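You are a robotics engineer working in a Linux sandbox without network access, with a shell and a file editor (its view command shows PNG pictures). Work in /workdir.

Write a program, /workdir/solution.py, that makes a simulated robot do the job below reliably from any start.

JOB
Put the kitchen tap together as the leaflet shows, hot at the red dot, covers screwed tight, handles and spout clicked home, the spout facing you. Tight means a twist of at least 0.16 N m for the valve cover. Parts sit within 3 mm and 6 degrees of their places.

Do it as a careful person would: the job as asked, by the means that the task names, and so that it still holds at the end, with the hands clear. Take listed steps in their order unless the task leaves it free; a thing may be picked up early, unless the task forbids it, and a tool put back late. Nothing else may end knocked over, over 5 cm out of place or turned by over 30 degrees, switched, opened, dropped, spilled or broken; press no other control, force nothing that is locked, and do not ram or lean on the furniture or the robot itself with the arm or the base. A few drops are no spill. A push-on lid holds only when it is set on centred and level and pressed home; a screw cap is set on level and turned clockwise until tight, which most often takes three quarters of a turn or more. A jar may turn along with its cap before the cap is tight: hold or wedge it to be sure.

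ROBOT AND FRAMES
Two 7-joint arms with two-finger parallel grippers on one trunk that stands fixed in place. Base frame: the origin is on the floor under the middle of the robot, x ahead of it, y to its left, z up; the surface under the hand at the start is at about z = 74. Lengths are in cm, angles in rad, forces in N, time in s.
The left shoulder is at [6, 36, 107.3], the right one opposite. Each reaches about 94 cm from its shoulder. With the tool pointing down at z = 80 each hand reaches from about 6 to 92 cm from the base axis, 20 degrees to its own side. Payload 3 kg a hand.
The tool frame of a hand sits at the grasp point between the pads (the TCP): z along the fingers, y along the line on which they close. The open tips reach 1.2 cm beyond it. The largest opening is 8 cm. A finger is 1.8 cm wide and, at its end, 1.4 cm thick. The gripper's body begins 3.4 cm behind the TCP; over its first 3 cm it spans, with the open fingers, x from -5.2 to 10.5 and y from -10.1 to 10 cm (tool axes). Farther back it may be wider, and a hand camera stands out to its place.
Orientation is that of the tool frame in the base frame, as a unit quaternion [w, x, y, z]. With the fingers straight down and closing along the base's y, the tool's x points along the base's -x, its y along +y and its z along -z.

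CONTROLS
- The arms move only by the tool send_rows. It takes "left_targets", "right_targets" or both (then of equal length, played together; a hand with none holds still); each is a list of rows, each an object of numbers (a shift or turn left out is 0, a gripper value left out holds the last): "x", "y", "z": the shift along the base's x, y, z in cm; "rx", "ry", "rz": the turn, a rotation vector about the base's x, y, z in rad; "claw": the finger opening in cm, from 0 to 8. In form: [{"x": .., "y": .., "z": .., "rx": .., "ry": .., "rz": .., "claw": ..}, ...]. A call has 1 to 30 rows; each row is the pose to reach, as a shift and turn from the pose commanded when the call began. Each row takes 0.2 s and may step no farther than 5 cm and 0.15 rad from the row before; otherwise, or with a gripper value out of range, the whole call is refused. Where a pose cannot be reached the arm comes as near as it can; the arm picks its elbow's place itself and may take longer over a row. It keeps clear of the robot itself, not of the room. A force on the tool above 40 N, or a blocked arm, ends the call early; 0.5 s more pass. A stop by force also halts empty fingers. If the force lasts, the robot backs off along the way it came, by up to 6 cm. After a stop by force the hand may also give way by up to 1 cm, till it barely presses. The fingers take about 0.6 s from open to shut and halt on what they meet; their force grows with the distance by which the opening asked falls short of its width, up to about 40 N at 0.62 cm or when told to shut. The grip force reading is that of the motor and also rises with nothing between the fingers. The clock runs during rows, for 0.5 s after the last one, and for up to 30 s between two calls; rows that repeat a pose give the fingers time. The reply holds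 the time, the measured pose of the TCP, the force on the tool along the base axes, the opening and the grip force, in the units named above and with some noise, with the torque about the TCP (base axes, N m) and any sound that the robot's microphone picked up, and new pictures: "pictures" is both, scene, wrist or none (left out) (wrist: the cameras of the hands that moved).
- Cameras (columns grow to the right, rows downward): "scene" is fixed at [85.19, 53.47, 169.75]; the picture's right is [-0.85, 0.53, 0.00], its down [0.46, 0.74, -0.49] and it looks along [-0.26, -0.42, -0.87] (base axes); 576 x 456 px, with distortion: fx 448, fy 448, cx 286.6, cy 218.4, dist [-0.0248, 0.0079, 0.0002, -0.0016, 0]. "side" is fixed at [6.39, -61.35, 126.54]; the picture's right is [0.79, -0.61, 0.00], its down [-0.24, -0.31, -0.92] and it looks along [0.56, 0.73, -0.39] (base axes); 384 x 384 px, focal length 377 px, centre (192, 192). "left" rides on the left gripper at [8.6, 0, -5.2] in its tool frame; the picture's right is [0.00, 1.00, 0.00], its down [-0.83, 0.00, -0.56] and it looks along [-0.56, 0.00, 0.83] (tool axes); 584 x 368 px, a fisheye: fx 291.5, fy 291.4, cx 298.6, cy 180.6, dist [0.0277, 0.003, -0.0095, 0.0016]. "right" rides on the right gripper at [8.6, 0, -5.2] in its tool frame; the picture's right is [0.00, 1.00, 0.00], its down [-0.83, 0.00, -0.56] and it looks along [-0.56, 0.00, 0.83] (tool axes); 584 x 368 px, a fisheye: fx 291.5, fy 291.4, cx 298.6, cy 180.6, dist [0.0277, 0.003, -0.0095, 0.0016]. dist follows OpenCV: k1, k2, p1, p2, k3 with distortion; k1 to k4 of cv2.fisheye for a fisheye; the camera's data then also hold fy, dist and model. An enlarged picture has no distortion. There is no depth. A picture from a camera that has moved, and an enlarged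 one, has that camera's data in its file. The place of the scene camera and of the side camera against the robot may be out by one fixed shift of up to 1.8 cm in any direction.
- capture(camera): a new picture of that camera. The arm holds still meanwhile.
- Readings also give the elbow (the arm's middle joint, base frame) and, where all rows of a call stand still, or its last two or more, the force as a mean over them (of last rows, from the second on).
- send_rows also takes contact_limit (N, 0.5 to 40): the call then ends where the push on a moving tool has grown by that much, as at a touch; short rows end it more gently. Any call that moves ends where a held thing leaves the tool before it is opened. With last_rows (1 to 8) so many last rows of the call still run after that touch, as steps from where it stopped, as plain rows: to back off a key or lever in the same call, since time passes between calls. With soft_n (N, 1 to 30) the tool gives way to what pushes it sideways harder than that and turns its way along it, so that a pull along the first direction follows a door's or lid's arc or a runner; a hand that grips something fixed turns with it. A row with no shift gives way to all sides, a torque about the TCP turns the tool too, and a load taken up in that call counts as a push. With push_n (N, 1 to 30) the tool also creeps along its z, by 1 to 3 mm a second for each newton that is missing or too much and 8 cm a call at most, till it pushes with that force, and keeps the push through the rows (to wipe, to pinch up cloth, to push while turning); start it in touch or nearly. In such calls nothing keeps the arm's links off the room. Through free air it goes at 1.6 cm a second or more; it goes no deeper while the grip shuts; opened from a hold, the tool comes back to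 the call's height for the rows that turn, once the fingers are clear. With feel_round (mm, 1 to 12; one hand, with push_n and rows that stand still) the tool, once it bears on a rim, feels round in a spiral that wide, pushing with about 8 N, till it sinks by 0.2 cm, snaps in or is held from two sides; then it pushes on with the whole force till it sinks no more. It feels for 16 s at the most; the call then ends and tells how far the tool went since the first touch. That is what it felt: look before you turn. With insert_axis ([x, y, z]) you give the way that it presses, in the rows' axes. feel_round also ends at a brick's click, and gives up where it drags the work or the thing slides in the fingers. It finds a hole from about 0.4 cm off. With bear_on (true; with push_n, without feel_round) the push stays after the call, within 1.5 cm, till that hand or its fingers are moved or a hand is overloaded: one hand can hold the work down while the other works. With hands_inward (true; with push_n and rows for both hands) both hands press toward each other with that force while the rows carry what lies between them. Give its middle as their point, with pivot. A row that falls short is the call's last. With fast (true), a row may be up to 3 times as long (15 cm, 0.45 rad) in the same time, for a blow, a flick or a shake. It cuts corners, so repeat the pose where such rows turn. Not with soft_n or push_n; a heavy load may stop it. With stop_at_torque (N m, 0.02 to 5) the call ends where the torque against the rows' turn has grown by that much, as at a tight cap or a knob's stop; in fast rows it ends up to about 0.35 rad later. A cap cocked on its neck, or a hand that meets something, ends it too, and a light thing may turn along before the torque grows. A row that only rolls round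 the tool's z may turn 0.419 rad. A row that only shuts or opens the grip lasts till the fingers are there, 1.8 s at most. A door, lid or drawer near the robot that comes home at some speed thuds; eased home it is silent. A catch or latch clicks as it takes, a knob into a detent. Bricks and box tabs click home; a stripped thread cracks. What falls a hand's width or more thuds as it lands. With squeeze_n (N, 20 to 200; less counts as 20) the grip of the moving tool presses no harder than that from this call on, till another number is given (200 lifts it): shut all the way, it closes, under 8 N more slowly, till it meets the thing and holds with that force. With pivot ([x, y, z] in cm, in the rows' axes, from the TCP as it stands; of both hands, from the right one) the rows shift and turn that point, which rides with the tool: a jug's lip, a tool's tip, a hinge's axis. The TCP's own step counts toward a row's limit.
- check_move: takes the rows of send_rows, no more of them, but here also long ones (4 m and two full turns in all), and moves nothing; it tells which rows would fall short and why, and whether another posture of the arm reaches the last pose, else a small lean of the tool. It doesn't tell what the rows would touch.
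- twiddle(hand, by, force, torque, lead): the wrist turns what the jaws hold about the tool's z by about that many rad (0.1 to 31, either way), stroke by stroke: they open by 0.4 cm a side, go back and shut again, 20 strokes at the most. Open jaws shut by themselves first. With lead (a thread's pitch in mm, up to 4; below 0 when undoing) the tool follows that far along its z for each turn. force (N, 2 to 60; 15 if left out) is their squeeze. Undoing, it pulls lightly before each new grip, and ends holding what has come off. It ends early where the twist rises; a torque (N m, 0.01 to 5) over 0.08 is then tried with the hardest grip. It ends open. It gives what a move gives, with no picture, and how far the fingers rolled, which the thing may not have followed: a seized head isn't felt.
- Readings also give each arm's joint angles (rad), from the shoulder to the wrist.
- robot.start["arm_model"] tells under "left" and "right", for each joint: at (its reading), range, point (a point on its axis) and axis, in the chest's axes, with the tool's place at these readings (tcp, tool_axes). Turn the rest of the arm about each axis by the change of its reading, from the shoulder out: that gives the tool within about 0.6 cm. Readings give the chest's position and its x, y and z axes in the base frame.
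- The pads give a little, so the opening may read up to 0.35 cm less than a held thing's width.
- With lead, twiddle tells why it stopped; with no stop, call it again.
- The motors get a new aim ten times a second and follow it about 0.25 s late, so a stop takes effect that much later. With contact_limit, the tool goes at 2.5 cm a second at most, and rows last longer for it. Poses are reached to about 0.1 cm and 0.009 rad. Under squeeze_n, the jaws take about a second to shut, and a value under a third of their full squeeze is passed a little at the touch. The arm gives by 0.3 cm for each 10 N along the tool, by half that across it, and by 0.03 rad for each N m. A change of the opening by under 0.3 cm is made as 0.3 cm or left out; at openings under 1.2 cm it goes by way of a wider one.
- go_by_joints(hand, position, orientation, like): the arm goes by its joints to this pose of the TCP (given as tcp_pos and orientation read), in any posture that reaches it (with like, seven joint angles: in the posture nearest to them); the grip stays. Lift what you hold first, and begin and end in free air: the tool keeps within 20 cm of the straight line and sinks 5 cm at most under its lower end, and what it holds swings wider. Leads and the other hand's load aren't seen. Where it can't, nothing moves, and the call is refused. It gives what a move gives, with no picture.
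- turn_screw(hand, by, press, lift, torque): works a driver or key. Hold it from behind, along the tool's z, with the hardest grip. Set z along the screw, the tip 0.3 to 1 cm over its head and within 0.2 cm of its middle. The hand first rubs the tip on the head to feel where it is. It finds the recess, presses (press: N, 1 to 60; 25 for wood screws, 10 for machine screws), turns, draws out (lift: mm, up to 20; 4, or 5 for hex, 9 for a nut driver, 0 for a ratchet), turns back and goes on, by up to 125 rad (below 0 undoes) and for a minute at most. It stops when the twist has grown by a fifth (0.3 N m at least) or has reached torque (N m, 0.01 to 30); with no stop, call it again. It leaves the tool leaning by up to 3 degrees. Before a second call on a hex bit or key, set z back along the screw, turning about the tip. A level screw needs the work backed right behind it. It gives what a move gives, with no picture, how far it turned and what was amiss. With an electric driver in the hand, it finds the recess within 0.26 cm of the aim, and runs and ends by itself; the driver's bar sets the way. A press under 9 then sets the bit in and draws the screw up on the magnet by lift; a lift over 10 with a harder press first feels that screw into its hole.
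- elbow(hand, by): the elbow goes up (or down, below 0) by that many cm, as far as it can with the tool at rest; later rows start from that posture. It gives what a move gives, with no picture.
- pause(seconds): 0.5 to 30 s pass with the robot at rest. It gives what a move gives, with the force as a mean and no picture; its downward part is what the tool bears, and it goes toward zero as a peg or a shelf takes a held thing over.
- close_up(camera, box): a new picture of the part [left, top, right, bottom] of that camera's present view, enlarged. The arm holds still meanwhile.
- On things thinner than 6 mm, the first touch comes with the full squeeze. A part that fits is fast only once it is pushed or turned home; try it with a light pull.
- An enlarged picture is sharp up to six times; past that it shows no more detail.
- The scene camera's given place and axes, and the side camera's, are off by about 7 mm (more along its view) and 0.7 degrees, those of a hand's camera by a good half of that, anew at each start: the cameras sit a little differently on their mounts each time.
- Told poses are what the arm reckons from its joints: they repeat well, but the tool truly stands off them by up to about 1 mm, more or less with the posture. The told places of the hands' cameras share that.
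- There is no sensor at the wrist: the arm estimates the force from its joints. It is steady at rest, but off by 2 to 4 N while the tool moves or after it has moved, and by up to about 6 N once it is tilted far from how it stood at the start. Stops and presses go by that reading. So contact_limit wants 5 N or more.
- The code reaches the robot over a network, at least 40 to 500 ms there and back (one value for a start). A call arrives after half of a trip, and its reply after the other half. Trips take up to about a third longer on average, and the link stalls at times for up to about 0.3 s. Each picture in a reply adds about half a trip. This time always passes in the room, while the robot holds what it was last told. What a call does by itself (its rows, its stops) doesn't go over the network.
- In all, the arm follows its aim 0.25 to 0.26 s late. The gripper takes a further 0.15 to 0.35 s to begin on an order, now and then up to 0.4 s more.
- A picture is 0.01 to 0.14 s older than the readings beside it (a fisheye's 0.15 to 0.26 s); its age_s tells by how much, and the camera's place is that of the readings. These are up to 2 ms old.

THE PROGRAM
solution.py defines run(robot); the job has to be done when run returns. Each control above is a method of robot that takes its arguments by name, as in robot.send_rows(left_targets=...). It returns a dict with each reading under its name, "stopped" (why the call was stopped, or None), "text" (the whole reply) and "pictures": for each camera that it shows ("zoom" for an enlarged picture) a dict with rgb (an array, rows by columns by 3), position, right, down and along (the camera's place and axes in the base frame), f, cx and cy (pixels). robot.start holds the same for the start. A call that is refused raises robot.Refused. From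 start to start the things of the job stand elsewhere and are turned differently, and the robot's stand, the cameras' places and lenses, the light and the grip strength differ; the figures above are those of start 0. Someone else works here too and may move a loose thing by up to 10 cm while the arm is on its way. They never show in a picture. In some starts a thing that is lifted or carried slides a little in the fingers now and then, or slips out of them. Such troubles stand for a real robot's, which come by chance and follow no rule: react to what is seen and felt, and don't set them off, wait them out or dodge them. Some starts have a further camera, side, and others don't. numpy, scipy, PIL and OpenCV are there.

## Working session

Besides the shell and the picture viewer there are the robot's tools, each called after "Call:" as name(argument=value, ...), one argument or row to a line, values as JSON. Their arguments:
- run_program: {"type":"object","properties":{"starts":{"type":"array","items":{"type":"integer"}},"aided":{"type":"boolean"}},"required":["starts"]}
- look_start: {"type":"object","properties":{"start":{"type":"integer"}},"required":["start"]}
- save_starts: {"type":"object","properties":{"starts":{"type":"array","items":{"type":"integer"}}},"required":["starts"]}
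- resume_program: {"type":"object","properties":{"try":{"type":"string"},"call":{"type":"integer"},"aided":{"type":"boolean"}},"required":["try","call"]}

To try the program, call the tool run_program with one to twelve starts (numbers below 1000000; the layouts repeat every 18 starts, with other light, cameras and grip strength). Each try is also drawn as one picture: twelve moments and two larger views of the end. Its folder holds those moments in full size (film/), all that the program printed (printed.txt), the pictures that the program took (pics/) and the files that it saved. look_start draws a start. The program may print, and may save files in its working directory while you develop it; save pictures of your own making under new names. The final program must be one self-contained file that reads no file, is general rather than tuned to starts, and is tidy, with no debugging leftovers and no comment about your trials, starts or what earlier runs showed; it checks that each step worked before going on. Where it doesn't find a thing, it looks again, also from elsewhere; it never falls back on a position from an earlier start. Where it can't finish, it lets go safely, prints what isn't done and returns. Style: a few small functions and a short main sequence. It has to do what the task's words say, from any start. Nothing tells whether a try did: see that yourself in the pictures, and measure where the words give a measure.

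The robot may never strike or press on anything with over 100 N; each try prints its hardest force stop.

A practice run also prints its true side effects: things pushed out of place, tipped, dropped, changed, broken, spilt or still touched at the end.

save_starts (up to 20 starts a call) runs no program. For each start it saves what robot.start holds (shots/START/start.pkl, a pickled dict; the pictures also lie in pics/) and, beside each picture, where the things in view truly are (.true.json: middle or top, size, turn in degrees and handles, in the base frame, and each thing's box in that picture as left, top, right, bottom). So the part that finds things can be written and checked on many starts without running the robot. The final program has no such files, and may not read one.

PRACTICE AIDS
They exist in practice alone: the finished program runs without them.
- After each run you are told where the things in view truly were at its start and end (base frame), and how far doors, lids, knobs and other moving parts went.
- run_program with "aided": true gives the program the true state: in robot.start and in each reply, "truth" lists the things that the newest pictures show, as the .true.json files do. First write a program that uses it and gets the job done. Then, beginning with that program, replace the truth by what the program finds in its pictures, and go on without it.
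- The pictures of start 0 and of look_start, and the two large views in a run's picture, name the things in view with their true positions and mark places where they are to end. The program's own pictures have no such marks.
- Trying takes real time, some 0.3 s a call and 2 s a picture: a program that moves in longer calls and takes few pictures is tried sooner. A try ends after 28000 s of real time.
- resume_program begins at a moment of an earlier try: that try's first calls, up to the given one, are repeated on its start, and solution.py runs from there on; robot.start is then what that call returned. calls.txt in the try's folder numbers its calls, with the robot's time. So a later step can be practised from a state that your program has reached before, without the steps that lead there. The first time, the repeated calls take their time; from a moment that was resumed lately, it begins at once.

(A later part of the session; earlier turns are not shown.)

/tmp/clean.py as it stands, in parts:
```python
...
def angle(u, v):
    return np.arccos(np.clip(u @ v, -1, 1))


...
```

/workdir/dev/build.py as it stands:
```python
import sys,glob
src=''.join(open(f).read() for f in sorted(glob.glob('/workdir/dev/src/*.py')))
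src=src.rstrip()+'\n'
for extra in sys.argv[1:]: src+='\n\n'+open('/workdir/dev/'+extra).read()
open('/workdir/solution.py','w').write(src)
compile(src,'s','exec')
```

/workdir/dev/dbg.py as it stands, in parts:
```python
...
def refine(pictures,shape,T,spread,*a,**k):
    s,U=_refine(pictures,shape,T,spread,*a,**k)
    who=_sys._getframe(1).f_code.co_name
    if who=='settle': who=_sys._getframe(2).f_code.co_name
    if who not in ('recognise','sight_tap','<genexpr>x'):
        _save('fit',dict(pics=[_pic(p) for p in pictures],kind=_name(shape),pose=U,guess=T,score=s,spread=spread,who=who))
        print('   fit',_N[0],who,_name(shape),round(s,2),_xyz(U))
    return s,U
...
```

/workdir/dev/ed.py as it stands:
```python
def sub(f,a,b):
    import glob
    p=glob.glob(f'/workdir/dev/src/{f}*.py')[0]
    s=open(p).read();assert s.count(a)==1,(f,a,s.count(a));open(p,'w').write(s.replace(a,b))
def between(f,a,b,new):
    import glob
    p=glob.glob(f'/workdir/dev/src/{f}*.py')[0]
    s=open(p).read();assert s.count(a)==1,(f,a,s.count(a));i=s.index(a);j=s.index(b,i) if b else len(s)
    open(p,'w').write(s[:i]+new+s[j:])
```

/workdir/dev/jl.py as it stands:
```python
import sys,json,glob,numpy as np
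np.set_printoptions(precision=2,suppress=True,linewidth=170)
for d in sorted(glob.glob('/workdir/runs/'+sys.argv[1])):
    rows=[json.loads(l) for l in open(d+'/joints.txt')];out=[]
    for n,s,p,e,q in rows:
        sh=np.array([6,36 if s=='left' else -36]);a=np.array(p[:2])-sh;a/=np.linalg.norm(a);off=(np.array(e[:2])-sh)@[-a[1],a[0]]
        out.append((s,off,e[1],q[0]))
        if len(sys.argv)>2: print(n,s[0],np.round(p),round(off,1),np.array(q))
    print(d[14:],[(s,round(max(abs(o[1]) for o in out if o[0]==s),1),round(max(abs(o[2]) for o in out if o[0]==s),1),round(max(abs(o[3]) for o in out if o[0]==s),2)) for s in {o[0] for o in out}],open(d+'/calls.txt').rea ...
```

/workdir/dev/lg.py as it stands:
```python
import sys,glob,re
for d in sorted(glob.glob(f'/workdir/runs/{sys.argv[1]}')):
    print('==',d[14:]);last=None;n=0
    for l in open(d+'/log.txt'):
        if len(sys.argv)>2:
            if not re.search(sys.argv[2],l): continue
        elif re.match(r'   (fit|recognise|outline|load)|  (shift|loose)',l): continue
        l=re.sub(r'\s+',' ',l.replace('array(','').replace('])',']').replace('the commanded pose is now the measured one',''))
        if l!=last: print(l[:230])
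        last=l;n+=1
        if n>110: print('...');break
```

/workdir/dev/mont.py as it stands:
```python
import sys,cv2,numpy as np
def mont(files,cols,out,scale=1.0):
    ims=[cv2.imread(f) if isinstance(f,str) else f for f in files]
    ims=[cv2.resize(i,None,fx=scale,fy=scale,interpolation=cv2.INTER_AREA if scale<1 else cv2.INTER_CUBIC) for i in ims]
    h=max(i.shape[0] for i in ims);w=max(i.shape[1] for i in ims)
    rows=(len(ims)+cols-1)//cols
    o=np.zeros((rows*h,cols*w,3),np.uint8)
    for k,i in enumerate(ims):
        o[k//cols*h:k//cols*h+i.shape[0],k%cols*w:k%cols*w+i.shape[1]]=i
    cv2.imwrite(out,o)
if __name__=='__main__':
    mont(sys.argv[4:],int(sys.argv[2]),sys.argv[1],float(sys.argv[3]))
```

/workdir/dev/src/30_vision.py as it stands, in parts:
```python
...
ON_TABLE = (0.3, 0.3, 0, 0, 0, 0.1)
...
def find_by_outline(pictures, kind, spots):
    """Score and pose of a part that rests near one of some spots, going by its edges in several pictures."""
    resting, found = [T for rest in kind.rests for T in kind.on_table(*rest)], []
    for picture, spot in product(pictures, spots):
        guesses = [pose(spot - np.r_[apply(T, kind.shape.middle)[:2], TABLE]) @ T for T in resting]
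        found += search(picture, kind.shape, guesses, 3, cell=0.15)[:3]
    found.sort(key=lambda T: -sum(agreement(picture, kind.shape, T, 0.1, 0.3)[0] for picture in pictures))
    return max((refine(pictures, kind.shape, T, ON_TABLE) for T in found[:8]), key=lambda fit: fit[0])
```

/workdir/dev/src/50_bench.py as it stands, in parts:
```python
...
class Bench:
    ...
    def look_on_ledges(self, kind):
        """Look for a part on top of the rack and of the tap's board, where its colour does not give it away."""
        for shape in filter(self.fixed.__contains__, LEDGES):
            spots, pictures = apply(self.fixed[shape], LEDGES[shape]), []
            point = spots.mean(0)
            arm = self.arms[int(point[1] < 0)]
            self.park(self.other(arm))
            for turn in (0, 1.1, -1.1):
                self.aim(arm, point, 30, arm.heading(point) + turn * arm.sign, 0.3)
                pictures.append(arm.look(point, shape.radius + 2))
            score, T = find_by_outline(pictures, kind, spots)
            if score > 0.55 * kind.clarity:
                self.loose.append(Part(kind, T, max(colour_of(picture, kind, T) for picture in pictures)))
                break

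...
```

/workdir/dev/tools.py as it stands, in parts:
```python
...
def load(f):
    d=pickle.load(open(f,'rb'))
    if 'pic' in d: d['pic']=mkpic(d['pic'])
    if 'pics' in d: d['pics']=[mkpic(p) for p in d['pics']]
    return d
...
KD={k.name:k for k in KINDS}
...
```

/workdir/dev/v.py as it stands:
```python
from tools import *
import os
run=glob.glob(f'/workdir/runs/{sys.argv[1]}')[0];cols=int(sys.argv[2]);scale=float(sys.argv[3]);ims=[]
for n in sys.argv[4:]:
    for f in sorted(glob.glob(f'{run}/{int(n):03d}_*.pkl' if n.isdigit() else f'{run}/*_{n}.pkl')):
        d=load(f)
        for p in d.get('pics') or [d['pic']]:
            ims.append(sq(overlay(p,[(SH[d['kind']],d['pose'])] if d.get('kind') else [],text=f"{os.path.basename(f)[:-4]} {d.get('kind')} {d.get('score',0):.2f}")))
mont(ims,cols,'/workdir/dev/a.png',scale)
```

```bash
cd /workdir/dev; python3 lg.py '037*' 'LEDGE|Trying|SURVEY|PLAN|NUDGE|STOP the (arm|force)' | cut -c1-150 | grep -v "PLAN.*74\. 0\. \]"; python3 jl.py '037*'
```

```text
== 037_start55
SURVEY 0 
Trying again: practice drop of valve. 
SURVEY 1 
LEDGE 28 valve 0.83 [72.2 14.9 75.4 0. 59.6] cpu 3.3 
PLAN #125 valve hot [72.2 14.9 75.4 0. ] ('left', 2.2, [72.2, 14.9, 78.9, -0. , 0. , -1.6], [69.4, 1.4, 86. , -0. , -0. , -1.6], 0) cpu 1.6 
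Trying again: the valve slipped out of the fingers. 
SURVEY 1 
LEDGE 41 valve 0.41 [74.38 15.31 76.33 85.37 88.85] cpu 3.4 
LEDGE 50 valve 0.2 [70.35 1.81 77.8 0. 16.65] cpu 11.2 
SURVEY 2 
LEDGE 60 valve 0.4 [74.37 15.26 76.33 85.37 89.47] cpu 3.8 
LEDGE 69 valve 0.21 [70.26 1.82 77.8 0. 25.29] cpu 9.8 
SURVEY 3 
LEDGE 79 valve 0.41 [74.36 15.27 76.33 85.37 88.97] cpu 3.8 
LEDGE 88 valve 0.22 [70.3 1.8 77.8 0. 25.99] cpu 11.2 
SURVEY 4 
LEDGE 99 valve 0.41 [74.37 15.28 76.33 85.37 88.86] cpu 3.8 
LEDGE 108 valve 0.23 [70.34 1.81 77.8 0. 18.51] cpu 11.2 
== 037_start58
SURVEY 0 
Trying again: the right arm fell short. 
Trying again: practice drop of valve. 
SURVEY 1 
LEDGE 47 valve 0.07 [81.02 15.45 76.33 85.37 1.4 ] cpu 3.4 
LEDGE 56 valve 0.76 [70.76 -9.84 77.8 0. 0.29] cpu 10.9 
PLAN #195 valve cold [70.8 -9.8 77.8 0. ] ('right', 2.6, [70.6, -9.8, 81.3, 0. , -0.2, 0. ], [ 74.4, -13.7, 86. , 0.2, -0.1, 1. ], 0) cpu 1.0 
Trying again: practice drop of cover. 
PLAN #266 cover [ 61.5 -3.9 76.6 180. ] ('right', 3.8, [61.5, -3.9, 75.4, -0. , -0. , 0.4], [42. , 6. , 75.3, 0. , 0. , 1.6], 180) cpu 7.2 
PLAN #285 cover [ 42. 6.1 76.6 180. ] ('right', 3.8, [42. , 5.9, 75.6, 0.4, 0. , 1.7], [41.9, 6.3, 76.7, -1. , -0.3, 1.8], 95) cpu 4.3 
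PLAN #307 cover [41.9 7.5 75.9 90. ] ('left', 3.8, [42.4, 5.7, 76.1, 0.8, 0.2, -1.3], [ 74.4, -13.4, 85.7, -0.7, -0.4, -1. ], 0) cpu 0.6 
Trying again: practice drop of handle. 
SURVEY 1 
LEDGE 130 handle 0.56 [78.41 14.76 75.4 0. 0.33] cpu 11.2 
PLAN #391 handle hot [78.4 14.8 75.4 0. ] ('left', 2.7, [78.4, 14.8, 77.8, -0.1, -0.1, -0.8], [74.4, 1.4, 89.4, -0.1, -0.1, -0.8], 0) cpu 0.3 
Trying again: practice drop of handle. 
Trying again: practice drop of bush. 
SURVEY 1 
LEDGE 169 bush 0.25 [74.89 12.4 76.73 80.21 0. ] cpu 3.2 
LEDGE 178 bush 1.13 [70.64 -9.85 77.8 0. -0.22] cpu 9.8 
PLAN #508 bush [70.6 -9.8 77.8 0. ] ('right', 3.3, [70.4, -9.9, 80.8, -0. , -0.4, -0. ], [50.9, -0.3, 77. , 0.4, -0.1, 1.3], 0) cpu 3.0 
PLAN #528 bush [51. 0. 74. 0.] ('right', 3.3, [50.9, 0. , 77.1, 0. , -0. , 1.4], [74.5, -6.1, 84.9, 0. , -0. , 0.8], 0) cpu 4.8 
PLAN #558 spout [ 78. -22.9 75.2 90. ] ('right', 2.2, [ 78.1, -35.3, 75.6, 0.7, 0. , -1.6], [74.5, -6.4, 94.2, 0.9, 0. , 1.6], 0) cpu 0.2 
== 037_start60
SURVEY 0 
Trying again: practice drop of valve. 
PLAN #92 valve hot [78.8 29.2 74.9 85.4] None cpu 6.0 
NUDGE ('left', [75.9, 29.2, 75.6, -0. , 0. , 0. , -1.6], np.float64(6.2)) 
PLAN #108 valve hot [81.5 29.2 74.9 85.4] None cpu 5.9 
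NUDGE ('left', [78.8, 30.3, 75.6, -0. , 0. , 0. , -1.6], np.float64(6.1)) 
PLAN #124 valve hot [75.4 28.2 74.9 85.4] ('left', 0.8, [74.1, 33.6, 75.7, -0.8, -0.2, 1.8], [47.9, 0.3, 79.6, -0.7, -0.2, -1.3], 0) cpu 0.5 
Trying again: practice drop of valve. 
PLAN #188 valve cold [61.8 -0.9 74.9 85.4] ('right', np.float64(6.1), [62.5, -3.8, 75.4, 0. , -0. , 0.3], [48. , -0. , 75.4, 0. , 0. , 1.6], 85) cpu 8
PLAN #208 valve cold [44.9 -0. 74.9 85.4] ('right', 2.6, [48.2, 0. , 75.8, -0. , 0.8, 0. ], [74.3, -4. , 85.8, 0.6, -0.4, 1. ], 0) cpu 0.4 
Trying again: practice drop of cover. 
SURVEY 1 
LEDGE 93 cover 0.23 [81.82 27.68 77.27 90. -0.85] cpu 2.7 
LEDGE 102 cover 0.89 [71.52 7.84 77.8 0. -0.29] cpu 8.1 
PLAN #313 cover [71.5 7.8 77.8 0. ] None cpu 6.1 
NUDGE ('left', [70.1, 7.9, 79.6, 0. , -0.4, 0. , 0. ], np.float64(3.8)) 
PLAN #329 cover [ 61.7 7.8 76.6 180. ] ('left', 3.8, [61.7, 7.8, 75.4, -0. , -0. , -0.4], [48. , 0. , 75.4, -0. , -0. , -1.6], 180) cpu 8.0 
PLAN #349 cover [ 48.1 -0. 76.6 180. ] ('right', 3.8, [48.1, -0.2, 75.6, 0.4, -0. , 1.6], [47.9, 0.3, 76.7, -1. , -0.3, 1.8], 95) cpu 4.0 
Trying again: the cover slipped out of the fingers. 
PLAN #366 cover [ 48.8 -6.8 76.6 180. ] ('right', 3.8, [48.8, -7. , 75.6, 0.4, 0. , 1.6], [47.9, 0.3, 76.7, -1. , -0.3, 1.8], 95) cpu 3.9 
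PLAN #387 cover [47.9 1.6 75.9 90. ] ('left', 3.8, [48.4, -0.3, 76.1, 0.8, 0.2, -1.3], [74.4, -3.3, 85.7, -0.7, -0.4, -1. ], 0) cpu 0.7 
Trying again: the cover slipped out of the fingers. 
PLAN #403 cover [66.1 19.9 75.9 90. ] ('left', 3.8, [64.7, 21.1, 76.1, -0.3, -0.4, -0.7], [74.3, -3.6, 85.6, 0.5, -0.9, -2.6], 0) cpu 0.1 
Trying again: practice drop of handle. 
PLAN #455 handle [ 78.8 36.1 77.2 180. ] ('left', 2.7, [78.8, 36.1, 75.4, -0. , -0. , -1.1], [51. , -0. , 75.4, -0. , -0. , -1.6], 180) cpu 7.8 
PLAN #474 handle [ 51. -0. 77.2 180. ] ('left', 2.2, [51.2, -0. , 76.8, -0. , 0.5, -3.1], [51. , -1.2, 77.2, 1. , -0. , -1.6], 95) cpu 1.8 
PLAN #496 handle hot [51. -2.5 74.9 61. ] ('right', 2.7, [51. , -0.5, 76.2, -0.5, -0. , 1.6], [74.5, 11.4, 89.4, 0.4, -0.4, 0.8], 0) cpu 0.1 
Trying again: practice drop of handle. 
SURVEY 1 
LEDGE 187 handle 0.11 [ 81.32 25.01 76.34 61.02 115.89] cpu 10.5 
LEDGE 196 handle 0.44 [70.6 -6.94 77.8 0. -0.45] cpu 34.7 
PLAN #579 handle cold [70.6 -6.9 77.8 0. ] ('right', 2.7, [70.5, -7. , 80.2, 0.4, -0.4, 0.8], [74.5, -3.6, 89.4, 0.4, -0.4, 0.8], 0) cpu 0.3 
Trying again: practice drop of bush. 
PLAN #624 bush [58.8 -6.3 75.3 80.2] ('right', 3.3, [61. , -5.1, 76.4, -0. , 0. , 0.5], [51. , 1. , 76.4, -0. , 0. , 1.6], 80) cpu 21.0 
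PLAN #643 bush [51.2 -1.4 75.3 80.2] ('right', 3.3, [51.2, 1.5, 76.2, -0.9, 0. , 1.6], [50.9, -0.3, 77. , 0.5, -0.1, 1.3], 0) cpu 1.6 
PLAN #696 spout [ 77.8 -13.1 75.2 90. ] ('right', 2.2, [ 77.3, -25.5, 75.6, 0.7, -0. , -1.6], [74.6, 3.6, 94.2, 0.9, -0. , 1.6], 0) cpu 0.2 
== 037_start62
SURVEY 0 
Trying again: practice drop of valve. 
SURVEY 1 
LEDGE 24 valve 0.76 [67.35 20.4 75.4 0. 0.01] cpu 3.8 
PLAN #121 valve hot [67.4 20.4 75.4 0. ] ('left', 2.2, [67.4, 20.4, 78.9, -0. , -0. , -0.5], [64.5, 6.5, 86. , -0. , 0. , -1.6], 0) cpu 1.7 
Trying again: practice drop of valve. 
SURVEY 1 
LEDGE 51 valve 0.06 [ 71.82 20.01 76.33 85.37 -116.52] cpu 3.8 
LEDGE 60 valve 0.62 [60.07 -4.62 77.8 0. 5.43] cpu 8.3 
PLAN #198 valve cold [60.1 -4.6 77.8 0. ] ('right', 2.6, [59.9, -4.6, 81.3, 0. , -0.2, 0.1], [64.4, -8.6, 86. , 0.2, -0.1, 1. ], 0) cpu 1.4 
Trying again: the cover slipped out of the fingers. 
PLAN #236 cover [65.9 34.1 75.9 90. ] ('left', 3.8, [64.1, 34.7, 76.1, -0.2, -0.5, -0.4], [64.3, 6.4, 85.6, 0.5, -0.9, -2.6], 0) cpu 0.2 
Trying again: the cover is not where it was. 
PLAN #253 cover [65.8 34.1 75.9 90. ] ('left', 3.8, [64.3, 34.7, 76.2, 0. , -0. , -0.4], [41.9, 12.4, 76.2, -0. , -0. , -1.3], 90) cpu 8.3 
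PLAN #304 cover [42.2 10.6 75.9 90. ] ('right', 3.8, [41.7, 12.5, 76.1, -0.8, -0.2, 1.8], [64.4, -8.6, 85.7, 0.7, -0.4, 1. ], 0) cpu 0.5 
Trying again: practice drop of handle. 
PLAN #356 handle hot [66.2 24. 74.9 61. ] None cpu 2.3 
NUDGE ('left', [67.4, 25.1, 75.6, -0. , 0. , 0. , -1.6], np.float64(4.8)) 
PLAN #372 handle hot [66.1 28. 74.9 61. ] ('left', 2.7, [67.3, 29.7, 76.2, -0.4, 0.3, 0.9], [64.4, 6.6, 89.4, -0.4, -0.4, -0.8], 0) cpu 0.2 
Trying again: practice drop of handle. 
PLAN #422 handle [ 50.5 -10.9 77.2 180. ] ('right', 2.7, [ 50.5, -10.9, 75.4, -0. , -0. , 0. ], [42. , 12. , 75.3, 0. , -0. , 1.6], 180) cpu 8.8 
PLAN #441 handle [ 42. 12.1 77.2 180. ] ('right', 2.2, [42.2, 12.1, 76.8, 0. , 0.5, 3.1], [41.4, 13. , 77.2, -0.8, -0.5, 2.1], 95) cpu 1.8 
PLAN #463 handle cold [40.6 14.4 74.9 61. ] ('left', 2.7, [41.6, 12.7, 76.2, 0.5, 0.3, -1.1], [64.4, -8.4, 89.4, -0.4, -0.4, -0.8], 0) cpu 0.3 
Trying again: practice drop of bush. 
PLAN #505 bush [49.2 8.6 75.3 80.2] ('left', 3.3, [51.2, 7.2, 76.4, 0. , 0. , -0.6], [42. , -1. , 76.4, 0. , -0. , -1.6], 80) cpu 22.1 
PLAN #524 bush [41.9 1.5 75.3 80.2] ('left', 3.3, [41.8, -1.4, 76.2, 0.9, -0. , -1.6], [41.9, 0.3, 77. , -0.5, -0.1, -1.3], 0) cpu 1.7 
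PLAN #576 spout [ 68.7 -16.5 75.2 90. ] ('right', 2.2, [ 67.3, -28.8, 75.6, 0.7, -0.1, -1.7], [64.5, -1.3, 94.2, 0.9, -0. , 1.6], 0) cpu 0.2 
037_start55 [('right', np.float64(9.3), 39.2, 0.72), ('left', np.float64(8.7), 39.2, 0.66)] 1
037_start58 [('right', np.float64(21.2), 52.1, 1.38), ('left', np.float64(14.0), 44.5, 0.72)] 10
037_start60 [('right', np.float64(25.0), 56.5, 1.51), ('left', np.float64(22.2), 44.7, 1.59)] 15
037_start62 [('right', np.float64(22.3), 51.1, 1.34), ('left', np.float64(13.7), 46.6, 0.9)] 9
```

```bash
cd /workdir/dev; python3 v.py 037_start55 3 .7 41; python3 lg.py 037_start58 | head -12;  python3 jl.py 037_start58 1 | awk '$1>70 && $1<112'; grep elbow ../runs/037_start58/calls.txt | tr '\n' ';'
```

```text
== 037_start58
SURVEY 0 
PLAN #73 valve hot [ 86.1 -15.4 74. 0. ] ('right', 2.2, [ 85.9, -15.5, 77.5, 0.1, -0.2, 0.3], [74.3, 1.4, 86. , 0.1, -0.2, 0.5], 0) cpu 0.4 
Trying again: the right arm fell short. 
 push 6 left 0.03 off [0.06 0.01] F [0.3, 2.0, 2.9] False 
PLAN #97 valve hot [51.1 11.9 74. 0. ] ('left', 2.2, [51.1, 12. , 77.5, -0.1, 0. , -1.6], [74.4, 1.5, 86. , -0. , -0.1, -0.5], 0) cpu 2.1 
 push 8 left -0.02 off [0.02 0.03] F [2.1, 1.1, -2.6] False 
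 seen valve True (-0.04, 0) 
PLAN #119 valve cold [84.5 -4.4 74. 0. ] ('right', 0.8, [84.4, -4.4, 79.7, 0. , -0.3, 3.1], [51. , 12.1, 79.7, -0.3, 0. , 1.6], 0) cpu 0.7 
 push 6 left 0.02 off [ 0.06 -0.06] F [-0.3, -1.2, 3.5] False 
PLAN #140 valve cold [51.1 11.8 74. 0. ] ('right', 2.2, [51.1, 11.8, 77.5, 0. , -0. , 1.6], [ 74.5, -13.6, 86. , 0. , 0. , 1.6], 0) cpu 2.1 
Trying again: practice drop of valve. 
71 r [ 77. -17. 107.] -5.6 [-0.15  0.7   0.63  1.18 -0.4   1.38  0.36]
74 r [ 77. -17. 107.] -5.5 [-0.15  0.7   0.63  1.18 -0.4   1.38  0.36]
75 r [ 85. -16.  86.] -5.1 [-0.04  1.11  0.52  1.   -0.53  0.97  0.11]
78 r [ 85. -16.  82.] -4.6 [-0.01  1.2   0.49  0.94 -0.54  0.93  0.11]
80 r [ 86. -15.  77.] -2.9 [ 0.05  1.36  0.47  0.75 -0.53  0.94  0.07]
81 r [ 86. -15.  77.] -3.1 [ 0.04  1.35  0.47  0.76 -0.53  0.93  0.07]
82 r [ 85. -16.  86.] -5.6 [-0.06  1.11  0.55  1.02 -0.56  0.95  0.13]
83 r [79.  5. 87.] -0.3 [ 0.39  1.36  0.46  0.46 -0.49  1.19  0.14]
84 r [78.  5. 96.] -1.8 [ 0.37  1.06  0.32  0.78 -0.31  1.16  0.14]
85 r [51. 11. 86.] -10.3 [ 0.17  0.64  0.64  1.92 -0.4   0.6  -0.56]
86 r [51. 11. 86.] -4.9 [ 0.48  0.55  0.32  1.94 -0.06  0.56 -0.78]
88 r [51. 12. 79.] -5.5 [ 0.53  0.72  0.28  1.87 -0.1   0.46 -0.75]
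89 r [51. 12. 77.] -5.6 [ 0.53  0.76  0.27  1.86 -0.11  0.43 -0.75]
90 r [51. 12. 77.] -5.5 [ 0.53  0.76  0.27  1.86 -0.11  0.43 -0.75]
91 r [51. 10. 86.] -5.2 [ 0.47  0.56  0.33  1.94 -0.07  0.55 -0.77]
92 r [49.  9. 97.] -1.7 [ 0.66  0.49  0.17  1.6  -0.07  1.34  0.04]
95 r [ 38. -50. 108.] -9.1 [ 0.03 -0.69 -0.4   2.64 -0.27  1.17 -0.17]
96 r [ 38. -50. 108.] -7.1 [-0.06 -0.67 -0.32  2.64 -0.21  1.15 -0.23]
98 l [ 38.  50. 108.] -2.7 [-0.55 -0.64  0.12  2.64  0.08  1.13 -0.48]
99 l [51. 13. 86.] 3.4 [ 0.06  0.25  0.4   2.4  -0.03  0.47 -1.11]
102 l [51. 12. 82.] 4.3 [ 0.1   0.36  0.34  2.39 -0.11  0.37 -1.05]
104 l [51. 12. 77.] 5.1 [ 0.16  0.49  0.28  2.35 -0.17  0.29 -1.  ]
105 l [51. 12. 77.] 5.0 [ 0.16  0.49  0.28  2.35 -0.17  0.29 -1.01]
106 l [51. 13. 86.] 3.4 [ 0.04  0.25  0.41  2.4  -0.04  0.48 -1.1 ]
107 l [74.  2. 95.] 1.5 [ 0.37  0.75  0.13  1.3  -0.1   1.01 -0.01]
110 l [75.  2. 90.] 1.7 [ 0.37  0.84  0.13  1.28 -0.1   0.95 -0.01]
111 l [74.  1. 89.] 1.6 [ 0.38  0.85  0.13  1.28 -0.11  0.93 -0.01]
86 145.0 s elbow;96 171.4 s elbow;163 295.8 s elbow;288 635.1 s elbow;306 673.6 s elbow;318 693.7 s elbow;329 716.3 s elbow;384 912.3 s elbow;476 1091.3 s elbow;519 1182.8 s elbow;
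```

View /workdir/dev/a.png

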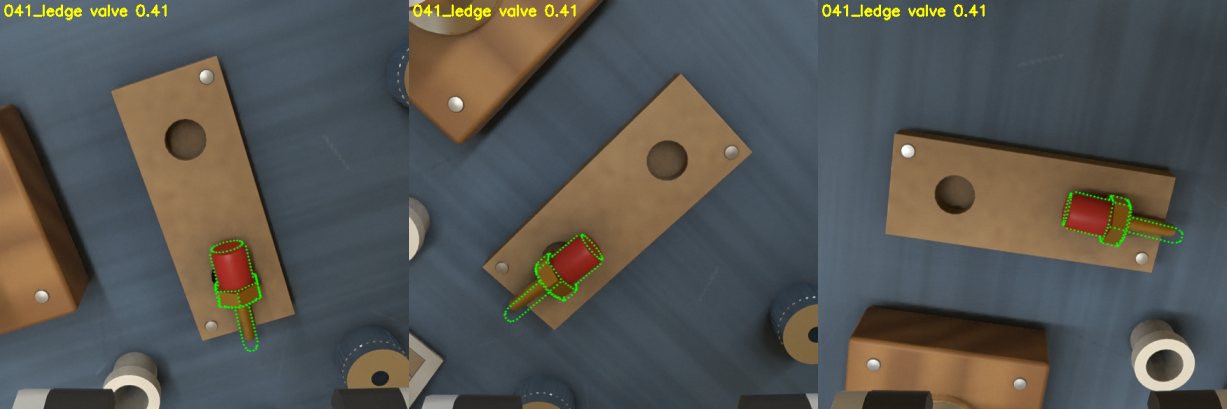

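```bash
cd /workdir/dev; python3 - <<'E'
from ed import *
sub('30','''    return max((refine(pictures, kind.shape, T, ON_TABLE) for T in found[:8]), key=lambda fit: fit[0])''',
'''    fits = [refine(pictures, kind.shape, T, [0.3] * 3 + [0.1] * 3, reaches=(0.3, 0.2, 0.12, 0.06)) for T in found[:8]]
    return max(fits, key=lambda fit: fit[0])''')
E
cat > t25.py <<'E'
from tools import *
import time
for f in sorted(glob.glob('/workdir/runs/'+sys.argv[1]+'/*_ledge.pkl'))[:int(sys.argv[2])]:
    d=load(f);k=KD[d['kind']];s,T=find_by_outline(d['pics'],k,d['spots'])
    print(f[-28:],d['kind'],round(d['score']/k.clarity,2),'->',round(s/k.clarity,2),T[:3,3].round(2),round(np.degrees(angle(T[:3,2],Z))),flush=True)
E
(python3 t25.py 037_start55 3; python3 t25.py 036_start55 9; python3 t25.py 037_start62 9) > /tmp/a.txt & (python3 t25.py 037_start58 9; python3 t25.py 037_start60 9) > /tmp/b.txt; wait; cat /tmp/a.txt /tmp/b.txt
for s in 58 60 62; do python3 jl.py 037_start$s 1 | tr -d '[]' | awk 'NF>10 && ($7>1.15||$7<-1.15||$6>17||$6<-17)' | head -14; done
```

```text
ns/037_start55/028_ledge.pkl valve 0.92 -> 0.94 [72.18 14.87 75.44] 0
ns/037_start55/041_ledge.pkl valve 0.45 -> 0.84 [74.37 15.29 76.53] 97
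ns/037_start55/050_ledge.pkl valve 0.23 -> 0.28 [64.98  3.19 77.46] 83
ns/036_start55/011_ledge.pkl cover 0.8 -> 0.81 [68.89 14.99 75.46] 1
ns/036_start55/020_ledge.pkl cover 0.44 -> 0.49 [ 63.89 -15.44  79.74] 85
ns/037_start62/024_ledge.pkl valve 0.85 -> 0.86 [67.35 20.38 75.44] 0
ns/037_start62/051_ledge.pkl valve 0.07 -> 0.13 [71.2  20.48 75.88] 78
ns/037_start62/060_ledge.pkl valve 0.69 -> 0.69 [60.1  -4.61 77.67] 1
ns/037_start58/047_ledge.pkl valve 0.08 -> 0.15 [71.06 12.05 75.99] 82
ns/037_start58/056_ledge.pkl valve 0.84 -> 0.89 [70.74 -9.85 77.91] 0
ns/037_start58/130_ledge.pkl handle 0.93 -> 1.01 [78.37 14.75 75.35] 1
ns/037_start58/169_ledge.pkl bush 0.28 -> 0.29 [72.91 15.21 75.98] 80
ns/037_start58/178_ledge.pkl bush 1.25 -> 1.26 [70.62 -9.87 77.83] 0
ns/037_start60/093_ledge.pkl cover 0.25 -> 0.42 [70.13 23.96 76.41] 93
ns/037_start60/102_ledge.pkl cover 0.99 -> 1.01 [71.57  7.78 77.76] 2
ns/037_start60/187_ledge.pkl handle 0.19 -> 0.24 [81.5  25.4  75.93] 62
ns/037_start60/196_ledge.pkl handle 0.73 -> 0.72 [70.63 -6.97 77.66] 1
296 r 40. 12. 82. 10.6  1.38  1.04 -0.33  1.26 -0.36  1.71 -0.64
298 r 42.  6. 79. 11.6  1.35  0.95 -0.33  1.53 -0.39  1.5  -0.6 
299 r 42.  6. 77. 11.7  1.34  1.   -0.32  1.5  -0.39  1.48 -0.59
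300 r 42.  6. 77. 11.7  1.34  1.   -0.32  1.5  -0.39  1.48 -0.59
301 r 40. 12. 82. 10.4  1.38  1.02 -0.33  1.28 -0.35  1.68 -0.64
302 r 39. 10. 97. 3.1  1.28  0.34 -0.36  1.85  0.11  1.26 -0.08
305 r  38. -50. 108. -21.2  0.53 -0.93 -0.79  2.61 -0.63  1.34  0.14
359 r 47.  0. 83. 10.6  1.46  0.53 -0.68  2.2   0.33  0.56 -1.11
376 r 46.  6. 82. 15.6  1.48  1.03 -0.6   1.45 -0.24  1.51 -0.79
378 r 48.  0. 79. 17.4  1.48  1.   -0.62  1.66 -0.24  1.32 -0.77
379 r 48.  0. 76. 17.4  1.46  1.04 -0.6   1.63 -0.24  1.3  -0.75
380 r 48.  0. 76. 17.4  1.46  1.04 -0.6   1.63 -0.24  1.3  -0.75
381 r 46.  6. 82. 15.6  1.49  1.02 -0.61  1.47 -0.22  1.49 -0.79
382 r 44.  4. 97. 7.1  1.51  0.4  -0.78  1.89  0.27  1.27 -0.2 
385 r  38. -50. 108. -25.0  0.68 -1.06 -0.87  2.59 -0.74  1.45  0.26
414 l 69. -7. 91. -22.2  1.59  1.36 -1.22  1.54  0.2   0.62 -1.73
314 r  62. -13.  93. -22.3 -0.88  0.81  1.09  2.29 -0.84  0.   -0.3 
452 r 39. 18. 83. 8.3  1.34  0.98 -0.15  1.27 -0.56  1.59 -0.7 
454 r 42. 13. 79. 9.0  1.29  0.94 -0.17  1.46 -0.59  1.43 -0.64
455 r 41. 13. 77. 9.1  1.29  0.99 -0.17  1.44 -0.59  1.41 -0.62
456 r 41. 13. 77. 9.1  1.29  0.99 -0.17  1.44 -0.59  1.41 -0.62
457 r 39. 18. 83. 8.2  1.33  0.98 -0.14  1.27 -0.56  1.59 -0.67
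461 r  38. -50. 108. -17.7  0.39 -0.84 -0.7   2.62 -0.53  1.27  0.05
```

```bash
cd /workdir/dev; python3 - <<'E'
from ed import *
sub('50','if score > 0.55 * kind.clarity:','if score > 0.58 * kind.clarity:')
E
python3 lg.py 031_start62 | tail -22 | cut -c1-200; tail -62 ../runs/031_start62/calls.txt | tr '\n' ';'; echo 'def _run(robot): pass' > m_none.py; python3 build.py dbg.py m_none.py
```

```text
 push 30 left -0.13 off [ 0.01 -0.03] F [-0.9, -0.1, 4.4] True 
 seen handle True (0.09, 0) 
PLAN #198 handle cold [ 56.2 -31.2 74. 0. ] ('right', 2.7, [ 56.2, -31.3, 76.4, 0. , -0. , 0.9], [64.5, -8.4, 89.4, 0. , -0. , 0.8], 0) cpu 0.3 
 push 8 left 0.12 off [ 0.03 -0.06] F [-1.0, 0.8, -0.1] True 
 # 214 send_ro 563.6 heard: snap 
 push 30 left -0.01 off [0.01 0.09] F [-0.3, 0.6, 0.0] True 
 seen handle True (0.01, 0) 
PLAN #219 bush [43. -8. 74. 0.] ('right', 3.3, [43. , -8. , 77.1, 0. , -0. , 1.5], [64.5, -0.9, 84.9, 0. , -0. , 0.8], 0) cpu 2.7 
 push 8 left 0.22 off [-0.08 0.06] F [-1.2, 1.0, -1.3] True 
 seen bush False (0.21, -1) 
 touch press_home right [64.5 -0.9 85.9 0. -0. 0. 0.9] 
 push 7 left 0.21 off [ 0.03 -0. ] F [-2.8, -0.7, 4.8] False 
 push 30 left 0.03 off [0.04 0.05] F [-0.1, 0.3, 1.5] True 
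 seen bush True (0.11, 3) 
PLAN #248 spout [ 68.7 -16.9 75.2 90. ] ('right', 2.2, [ 67.5, -29.3, 75.6, 0.7, -0.1, -1.7], [64.5, -1.3, 94.2, 0.9, 0. , 1.6], 0) cpu 0.1 
 LOAD True 2.16 [-0.62 0.03 0.77] [0.08 0.05 0.07] true-fit None 
 push 8 left 0.36 off [-0.03 -0.05] F [-0.9, 3.8, -4.4] True 
 # 270 send_ro 677.5 heard: snap 
 push 30 left -0.31 off [-0.12 0.12] F [-4.7, 2.4, -5.0] True 
 seen spout True (-0.0, 1) 
The tap is together. 
cpu 51 
215 564.8 s send_rows;216 567.3 s send_rows;217 569.0 s send_rows;218 569.1 s close_up;219 573.0 s check_move;220 574.1 s send_rows;221 576.8 s send_rows;222 577.0 s capture;223 577.3 s close_up;224 580.5 s send_rows;225 580.7 s close_up;226 583.7 s send_rows;227 585.5 s send_rows;228 587.6 s send_rows;229 589.8 s send_rows;230 590.0 s close_up;231 590.3 s close_up;232 592.8 s send_rows;233 594.4 s send_rows;234 601.0 s send_rows;235 602.3 s send_rows;236 604.8 s send_rows;237 606.4 s send_rows;238 606.6 s close_up;239 607.1 s check_move;240 608.6 s send_rows;241 610.2 s send_rows;242 613.9 s send_rows;243 620.0 s send_rows;244 624.2 s send_rows;245 626.5 s send_rows;246 628.1 s send_rows;247 628.3 s close_up;248 628.7 s check_move;249 630.0 s send_rows;250 634.7 s send_rows;251 635.8 s send_rows;252 635.9 s capture;253 636.2 s close_up;254 639.3 s send_rows;255 639.5 s close_up;256 642.7 s send_rows;257 644.0 s send_rows;258 646.1 s send_rows;259 650.8 s send_rows;260 654.3 s send_rows;261 658.0 s send_rows;262 658.1 s close_up;263 658.4 s close_up;264 660.5 s send_rows;265 660.7 s close_up;266 660.9 s close_up;267 664.7 s send_rows;268 666.3 s send_rows;269 672.6 s send_rows;270 677.5 s send_rows;271 679.2 s send_rows;272 681.5 s send_rows;273 685.2 s send_rows;274 688.5 s send_rows;275 688.6 s close_up;276 694.4 s send_rows;
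```

Call:
resume_program(
  try="031_start62",
  call=218,
)

```text
start 62: the program ran to its end; ended at 569 s after 0 calls; force stops 0; side effects: none; picture: runs/038_start62/film.png
truly, at the start (base frame, cm): hot tap valve middle [46.2, 27.8, 77.0], turned -15.0 degrees; cold tap valve middle [54.3, -3.3, 77.0], turned 62.0 degrees; spout bush middle [42.9, -7.9, 75.4], turned -141.0 degrees; valve cover middle [78.8, 18.7, 75.3], turned -74.0 degrees; hot tap handle middle [52.8, -19.6, 75.6], turned 133.0 degrees; valve cover middle [68.0, 42.3, 75.3], turned -90.0 degrees; cold tap handle middle [56.2, -31.3, 75.6], turned 94.0 degrees; tap spout middle [73.5, -27.5, 75.2], turned -133.0 degrees
truly, at the end (base frame, cm): hot tap valve middle [64.5, 6.6, 85.5], turned -30.0 degrees; cold tap valve middle [64.6, -8.5, 85.5], turned -30.0 degrees; spout bush middle [42.9, -7.9, 75.4], turned -141.0 degrees; valve cover middle [64.5, -8.5, 85.1], turned -124.0 degrees; hot tap handle middle [64.5, 6.6, 88.6], turned -180.0 degrees; valve cover middle [64.5, 6.5, 85.1], turned -130.0 degrees; cold tap handle middle [64.6, -8.5, 88.6], turned 91.0 degrees; tap spout middle [73.5, -27.5, 75.2], turned -133.0 degrees; tap leaflet middle [94.5, -6.9, 87.3], turned -92.0 degrees
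```

Call:
resume_program(
  try="031_start62",
  call=247,
)

```text
start 62: the program ran to its end; ended at 628 s after 0 calls; force stops 0; side effects: none; picture: runs/039_start62/film.png
truly, at the start (base frame, cm): hot tap valve middle [46.2, 27.8, 77.0], turned -15.0 degrees; cold tap valve middle [54.3, -3.3, 77.0], turned 62.0 degrees; spout bush middle [42.9, -7.9, 75.4], turned -141.0 degrees; valve cover middle [78.8, 18.7, 75.3], turned -74.0 degrees; hot tap handle middle [52.8, -19.6, 75.6], turned 133.0 degrees; valve cover middle [68.0, 42.3, 75.3], turned -90.0 degrees; cold tap handle middle [56.2, -31.3, 75.6], turned 94.0 degrees; tap spout middle [73.5, -27.5, 75.2], turned -133.0 degrees
truly, at the end (base frame, cm): spout bush middle [64.5, -0.9, 83.2], turned 180.0 degrees; valve cover middle [64.5, -8.5, 85.1], turned -124.0 degrees; hot tap handle middle [64.5, 6.6, 88.6], turned -180.0 degrees; valve cover middle [64.5, 6.5, 85.1], turned -130.0 degrees; cold tap handle middle [64.6, -8.5, 88.6], turned 91.0 degrees; tap spout middle [73.5, -27.5, 75.2], turned -133.0 degrees; tap leaflet middle [94.5, -6.9, 87.3], turned -92.0 degrees
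```

Call:
resume_program(
  try="031_start62",
  call=268,
)

```text
start 62: the program ran to its end; ended at 666 s after 0 calls; force stops 0; side effects: tap spout is still touched; picture: runs/040_start62/film.png
truly, at the start (base frame, cm): hot tap valve middle [46.2, 27.8, 77.0], turned -15.0 degrees; cold tap valve middle [54.3, -3.3, 77.0], turned 62.0 degrees; spout bush middle [42.9, -7.9, 75.4], turned -141.0 degrees; valve cover middle [78.8, 18.7, 75.3], turned -74.0 degrees; hot tap handle middle [52.8, -19.6, 75.6], turned 133.0 degrees; valve cover middle [68.0, 42.3, 75.3], turned -90.0 degrees; cold tap handle middle [56.2, -31.3, 75.6], turned 94.0 degrees; tap spout middle [73.5, -27.5, 75.2], turned -133.0 degrees
truly, at the end (base frame, cm): spout bush middle [64.5, -0.9, 83.2], turned 180.0 degrees; valve cover middle [64.5, -8.5, 85.1], turned -124.0 degrees; hot tap handle middle [64.5, 6.6, 88.6], turned -180.0 degrees; valve cover middle [64.5, 6.5, 85.1], turned -130.0 degrees; cold tap handle middle [64.6, -8.5, 88.6], turned 91.0 degrees; tap spout middle [58.7, -1.8, 95.6], turned -83.0 degrees; tap leaflet middle [94.5, -6.9, 87.3], turned -92.0 degrees
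```

Call:
resume_program(
  try="031_start62",
  call=270,
)

```text
start 62: the program ran to its end; ended at 678 s after 0 calls; force stops 0; side effects: tap spout is still touched; picture: runs/041_start62/film.png
truly, at the start (base frame, cm): hot tap valve middle [46.2, 27.8, 77.0], turned -15.0 degrees; cold tap valve middle [54.3, -3.3, 77.0], turned 62.0 degrees; spout bush middle [42.9, -7.9, 75.4], turned -141.0 degrees; valve cover middle [78.8, 18.7, 75.3], turned -74.0 degrees; hot tap handle middle [52.8, -19.6, 75.6], turned 133.0 degrees; valve cover middle [68.0, 42.3, 75.3], turned -90.0 degrees; cold tap handle middle [56.2, -31.3, 75.6], turned 94.0 degrees; tap spout middle [73.5, -27.5, 75.2], turned -133.0 degrees
truly, at the end (base frame, cm): spout bush middle [64.5, -1.0, 83.2], turned -180.0 degrees; valve cover middle [64.5, -8.5, 85.1], turned -124.0 degrees; hot tap handle middle [64.5, 6.6, 88.6], turned -180.0 degrees; valve cover middle [64.5, 6.5, 85.1], turned -130.0 degrees; cold tap handle middle [64.4, -8.4, 88.6], turned 83.0 degrees; tap spout middle [58.6, -1.8, 91.9], turned -82.0 degrees; tap leaflet middle [94.5, -6.9, 87.3], turned -92.0 degrees
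```

```bash
cd /workdir/dev; grep -n -E "SPIGOT|spout" ../runs/031_start62/log.txt | tail -16 | cut -c1-140; ls ../runs/041_start62/film | tail -3
```

```text
156:   fit 106 check_place spout 0.5 [ 68.42 -16.74  75.25  90.   174.48]
157:   fit 107 sight_spout spout 0.61 [64.49 -1.31 87.45  3.05 -6.15]
158:   fit 108 sight_spout spout 0.6 [64.48 -1.31 87.45  3.04 -6.14]
159:   fit 109 sight_spout spout 0.61 [64.49 -1.32 87.45  3.06 -6.15]
160:   fit 110 sight_spout spout 0.61 [64.49 -1.31 87.45  3.04 -6.14]
161:   fit 111 sight_spout spout 0.61 [64.49 -1.32 87.44  3.07 -6.13]
162:   fit 112 sight_spout spout 0.61 [64.49 -1.31 87.44  3.03 -6.16]
163:   fit 113 sight_spout spout 0.61 [64.49 -1.32 87.44  3.09 -6.12]
164:   fit 114 sight_spout spout 0.61 [64.49 -1.33 87.45  3.13 -6.13]
165:   fit 115 sight_spout SPIGOT 0.63 [64.39 -1.13 87.62  3.07 -6.13]
172:   fit 117 <genexpr> spout 0.43 [64.51 -0.97 81.75  0.    0.92]
173:   fit 118 <genexpr> spout 0.32 [64.49 -0.99 82.06  0.    1.13]
174:   fit 119 <genexpr> spout 0.35 [64.56 -0.95 82.    0.    0.86]
175:   fit 120 <genexpr> spout 0.46 [64.45 -1.01 81.82  0.    0.99]
176:   fit 121 <genexpr> spout 0.33 [64.54 -0.97 82.16  0.    0.91]
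177:  seen spout True (-0.0, 1)
09_678s.png
10_678s.png
11_678s.png
```

View /workdir/runs/041_start62/film.png

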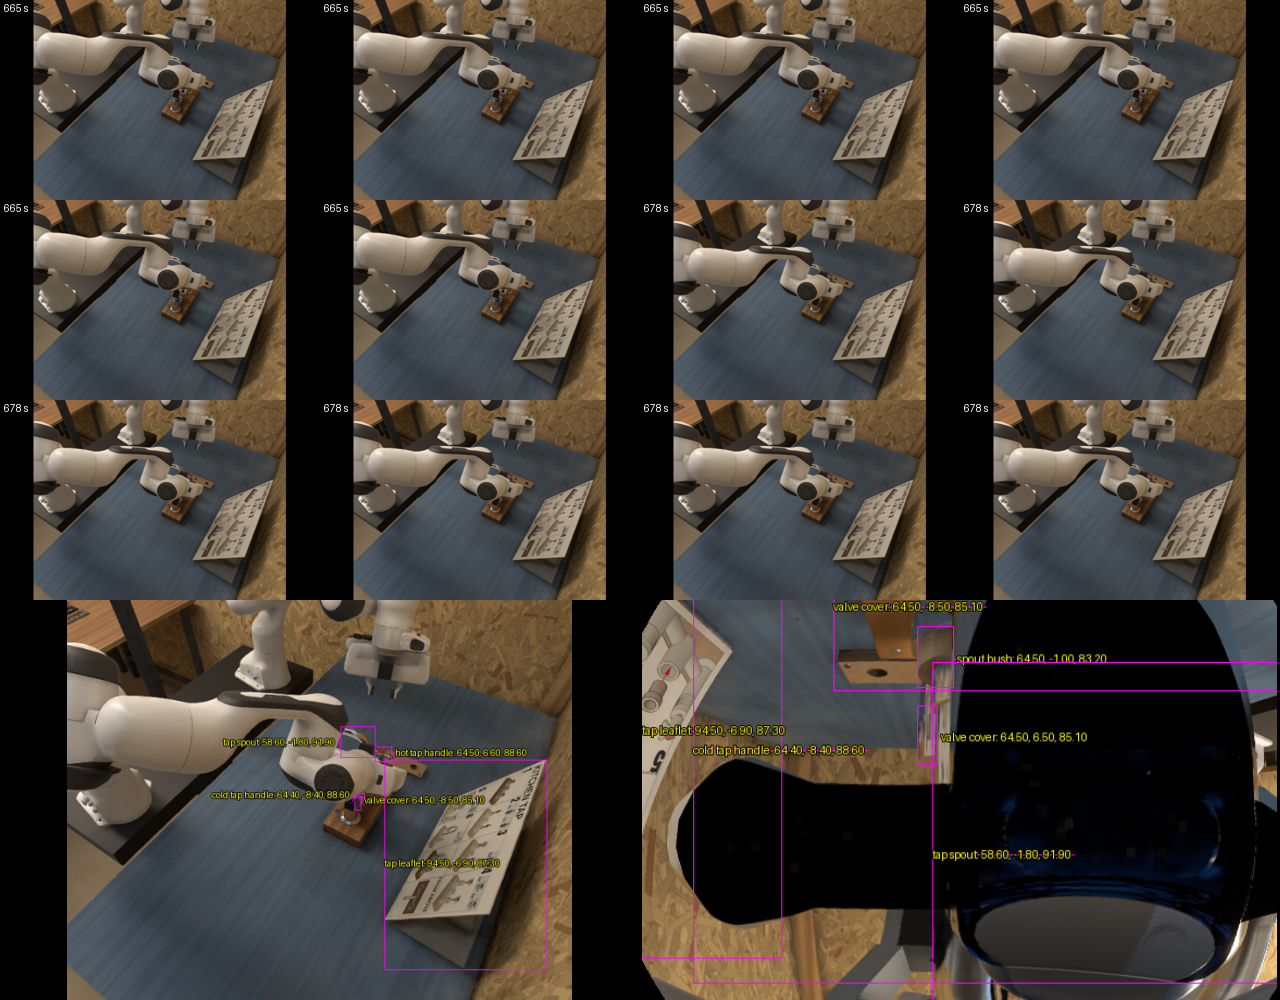

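```bash
cd /workdir/dev; python3 v.py 031_start62 2 1 107; grep -h -A0 "fit .* sight_spout SPIGOT" ../runs/02[36]*/log.txt ../runs/031*/log.txt ../runs/037*/log.txt | awk '{print $5,$(NF-1),$NF}' | tr -d ']' | tr '\n' ';'
```

```text
0.69 1.26 -0.39; -- --;0.62 1.78 0.93; -- --;0.68 -3.3 ; -- --;0.67 1.74 1.38; -- --;0.61 1.41 0.25; -- --;0.61 1.1 0.21; -- --;0.59 1.71 -3.37; -- --;0.64 -0.5 ; -- --;0.62 1.54 0.58; -- --;0.72 0.97 -0.34; -- --;0.64 1.41 0.29; -- --;0.61 0.2 ; -- --;0.62 1.41 -2.75; -- --;0.65 1.69 -0.25; -- --;0.65 1.82 1.89; -- --;0.69 1.35 0.18; -- --;0.62 1.29 0.78; -- --;0.68 1.54 0.63; -- --;0.65 1.17 0.44; -- --;0.61 1.84 1.26; -- --;0.62 1.2 0.11; -- --;0.62 1.11 0.23; -- --;0.67 1.34 -0.37; -- --;0.6 1.59 1.24; -- --;0.59 1.38 -4.78; -- --;0.66 1.84 0.91; -- --;0.68 1.68 0.03; -- --;0.64 1.57 -0.01; -- --;0.61 2.05 -2.51; -- --;0.65 1.05 0.41; -- --;0.63 3.07 -6.13; -- --;0.59 1.67 0.85; -- --;0.6 1.62 0.71; -- --;0.64 1.49 0.97; -- --;0.6 1.53 -0.04; -- --;0.57 1.19 0.39;
```

View /workdir/dev/a.png

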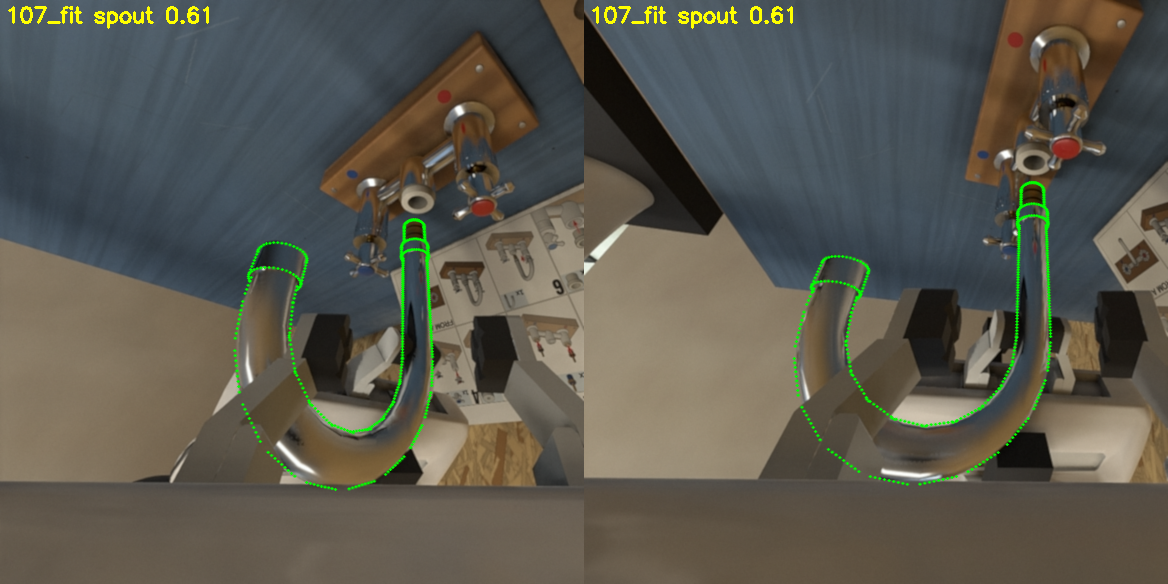

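Call:
resume_program(
  try="031_start62",
  call=266,
)

```text
start 62: the program ran to its end; ended at 661 s after 0 calls; force stops 0; side effects: tap spout is still touched; picture: runs/042_start62/film.png
truly, at the start (base frame, cm): hot tap valve middle [46.2, 27.8, 77.0], turned -15.0 degrees; cold tap valve middle [54.3, -3.3, 77.0], turned 62.0 degrees; spout bush middle [42.9, -7.9, 75.4], turned -141.0 degrees; valve cover middle [78.8, 18.7, 75.3], turned -74.0 degrees; hot tap handle middle [52.8, -19.6, 75.6], turned 133.0 degrees; valve cover middle [68.0, 42.3, 75.3], turned -90.0 degrees; cold tap handle middle [56.2, -31.3, 75.6], turned 94.0 degrees; tap spout middle [73.5, -27.5, 75.2], turned -133.0 degrees
truly, at the end (base frame, cm): spout bush middle [64.5, -0.9, 83.2], turned 180.0 degrees; valve cover middle [64.5, -8.5, 85.1], turned -124.0 degrees; hot tap handle middle [64.5, 6.6, 88.6], turned -180.0 degrees; valve cover middle [64.5, 6.5, 85.1], turned -130.0 degrees; cold tap handle middle [64.6, -8.5, 88.6], turned 91.0 degrees; tap spout middle [58.6, -0.9, 97.8], turned -89.0 degrees; tap leaflet middle [94.5, -6.9, 87.3], turned -92.0 degrees
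```

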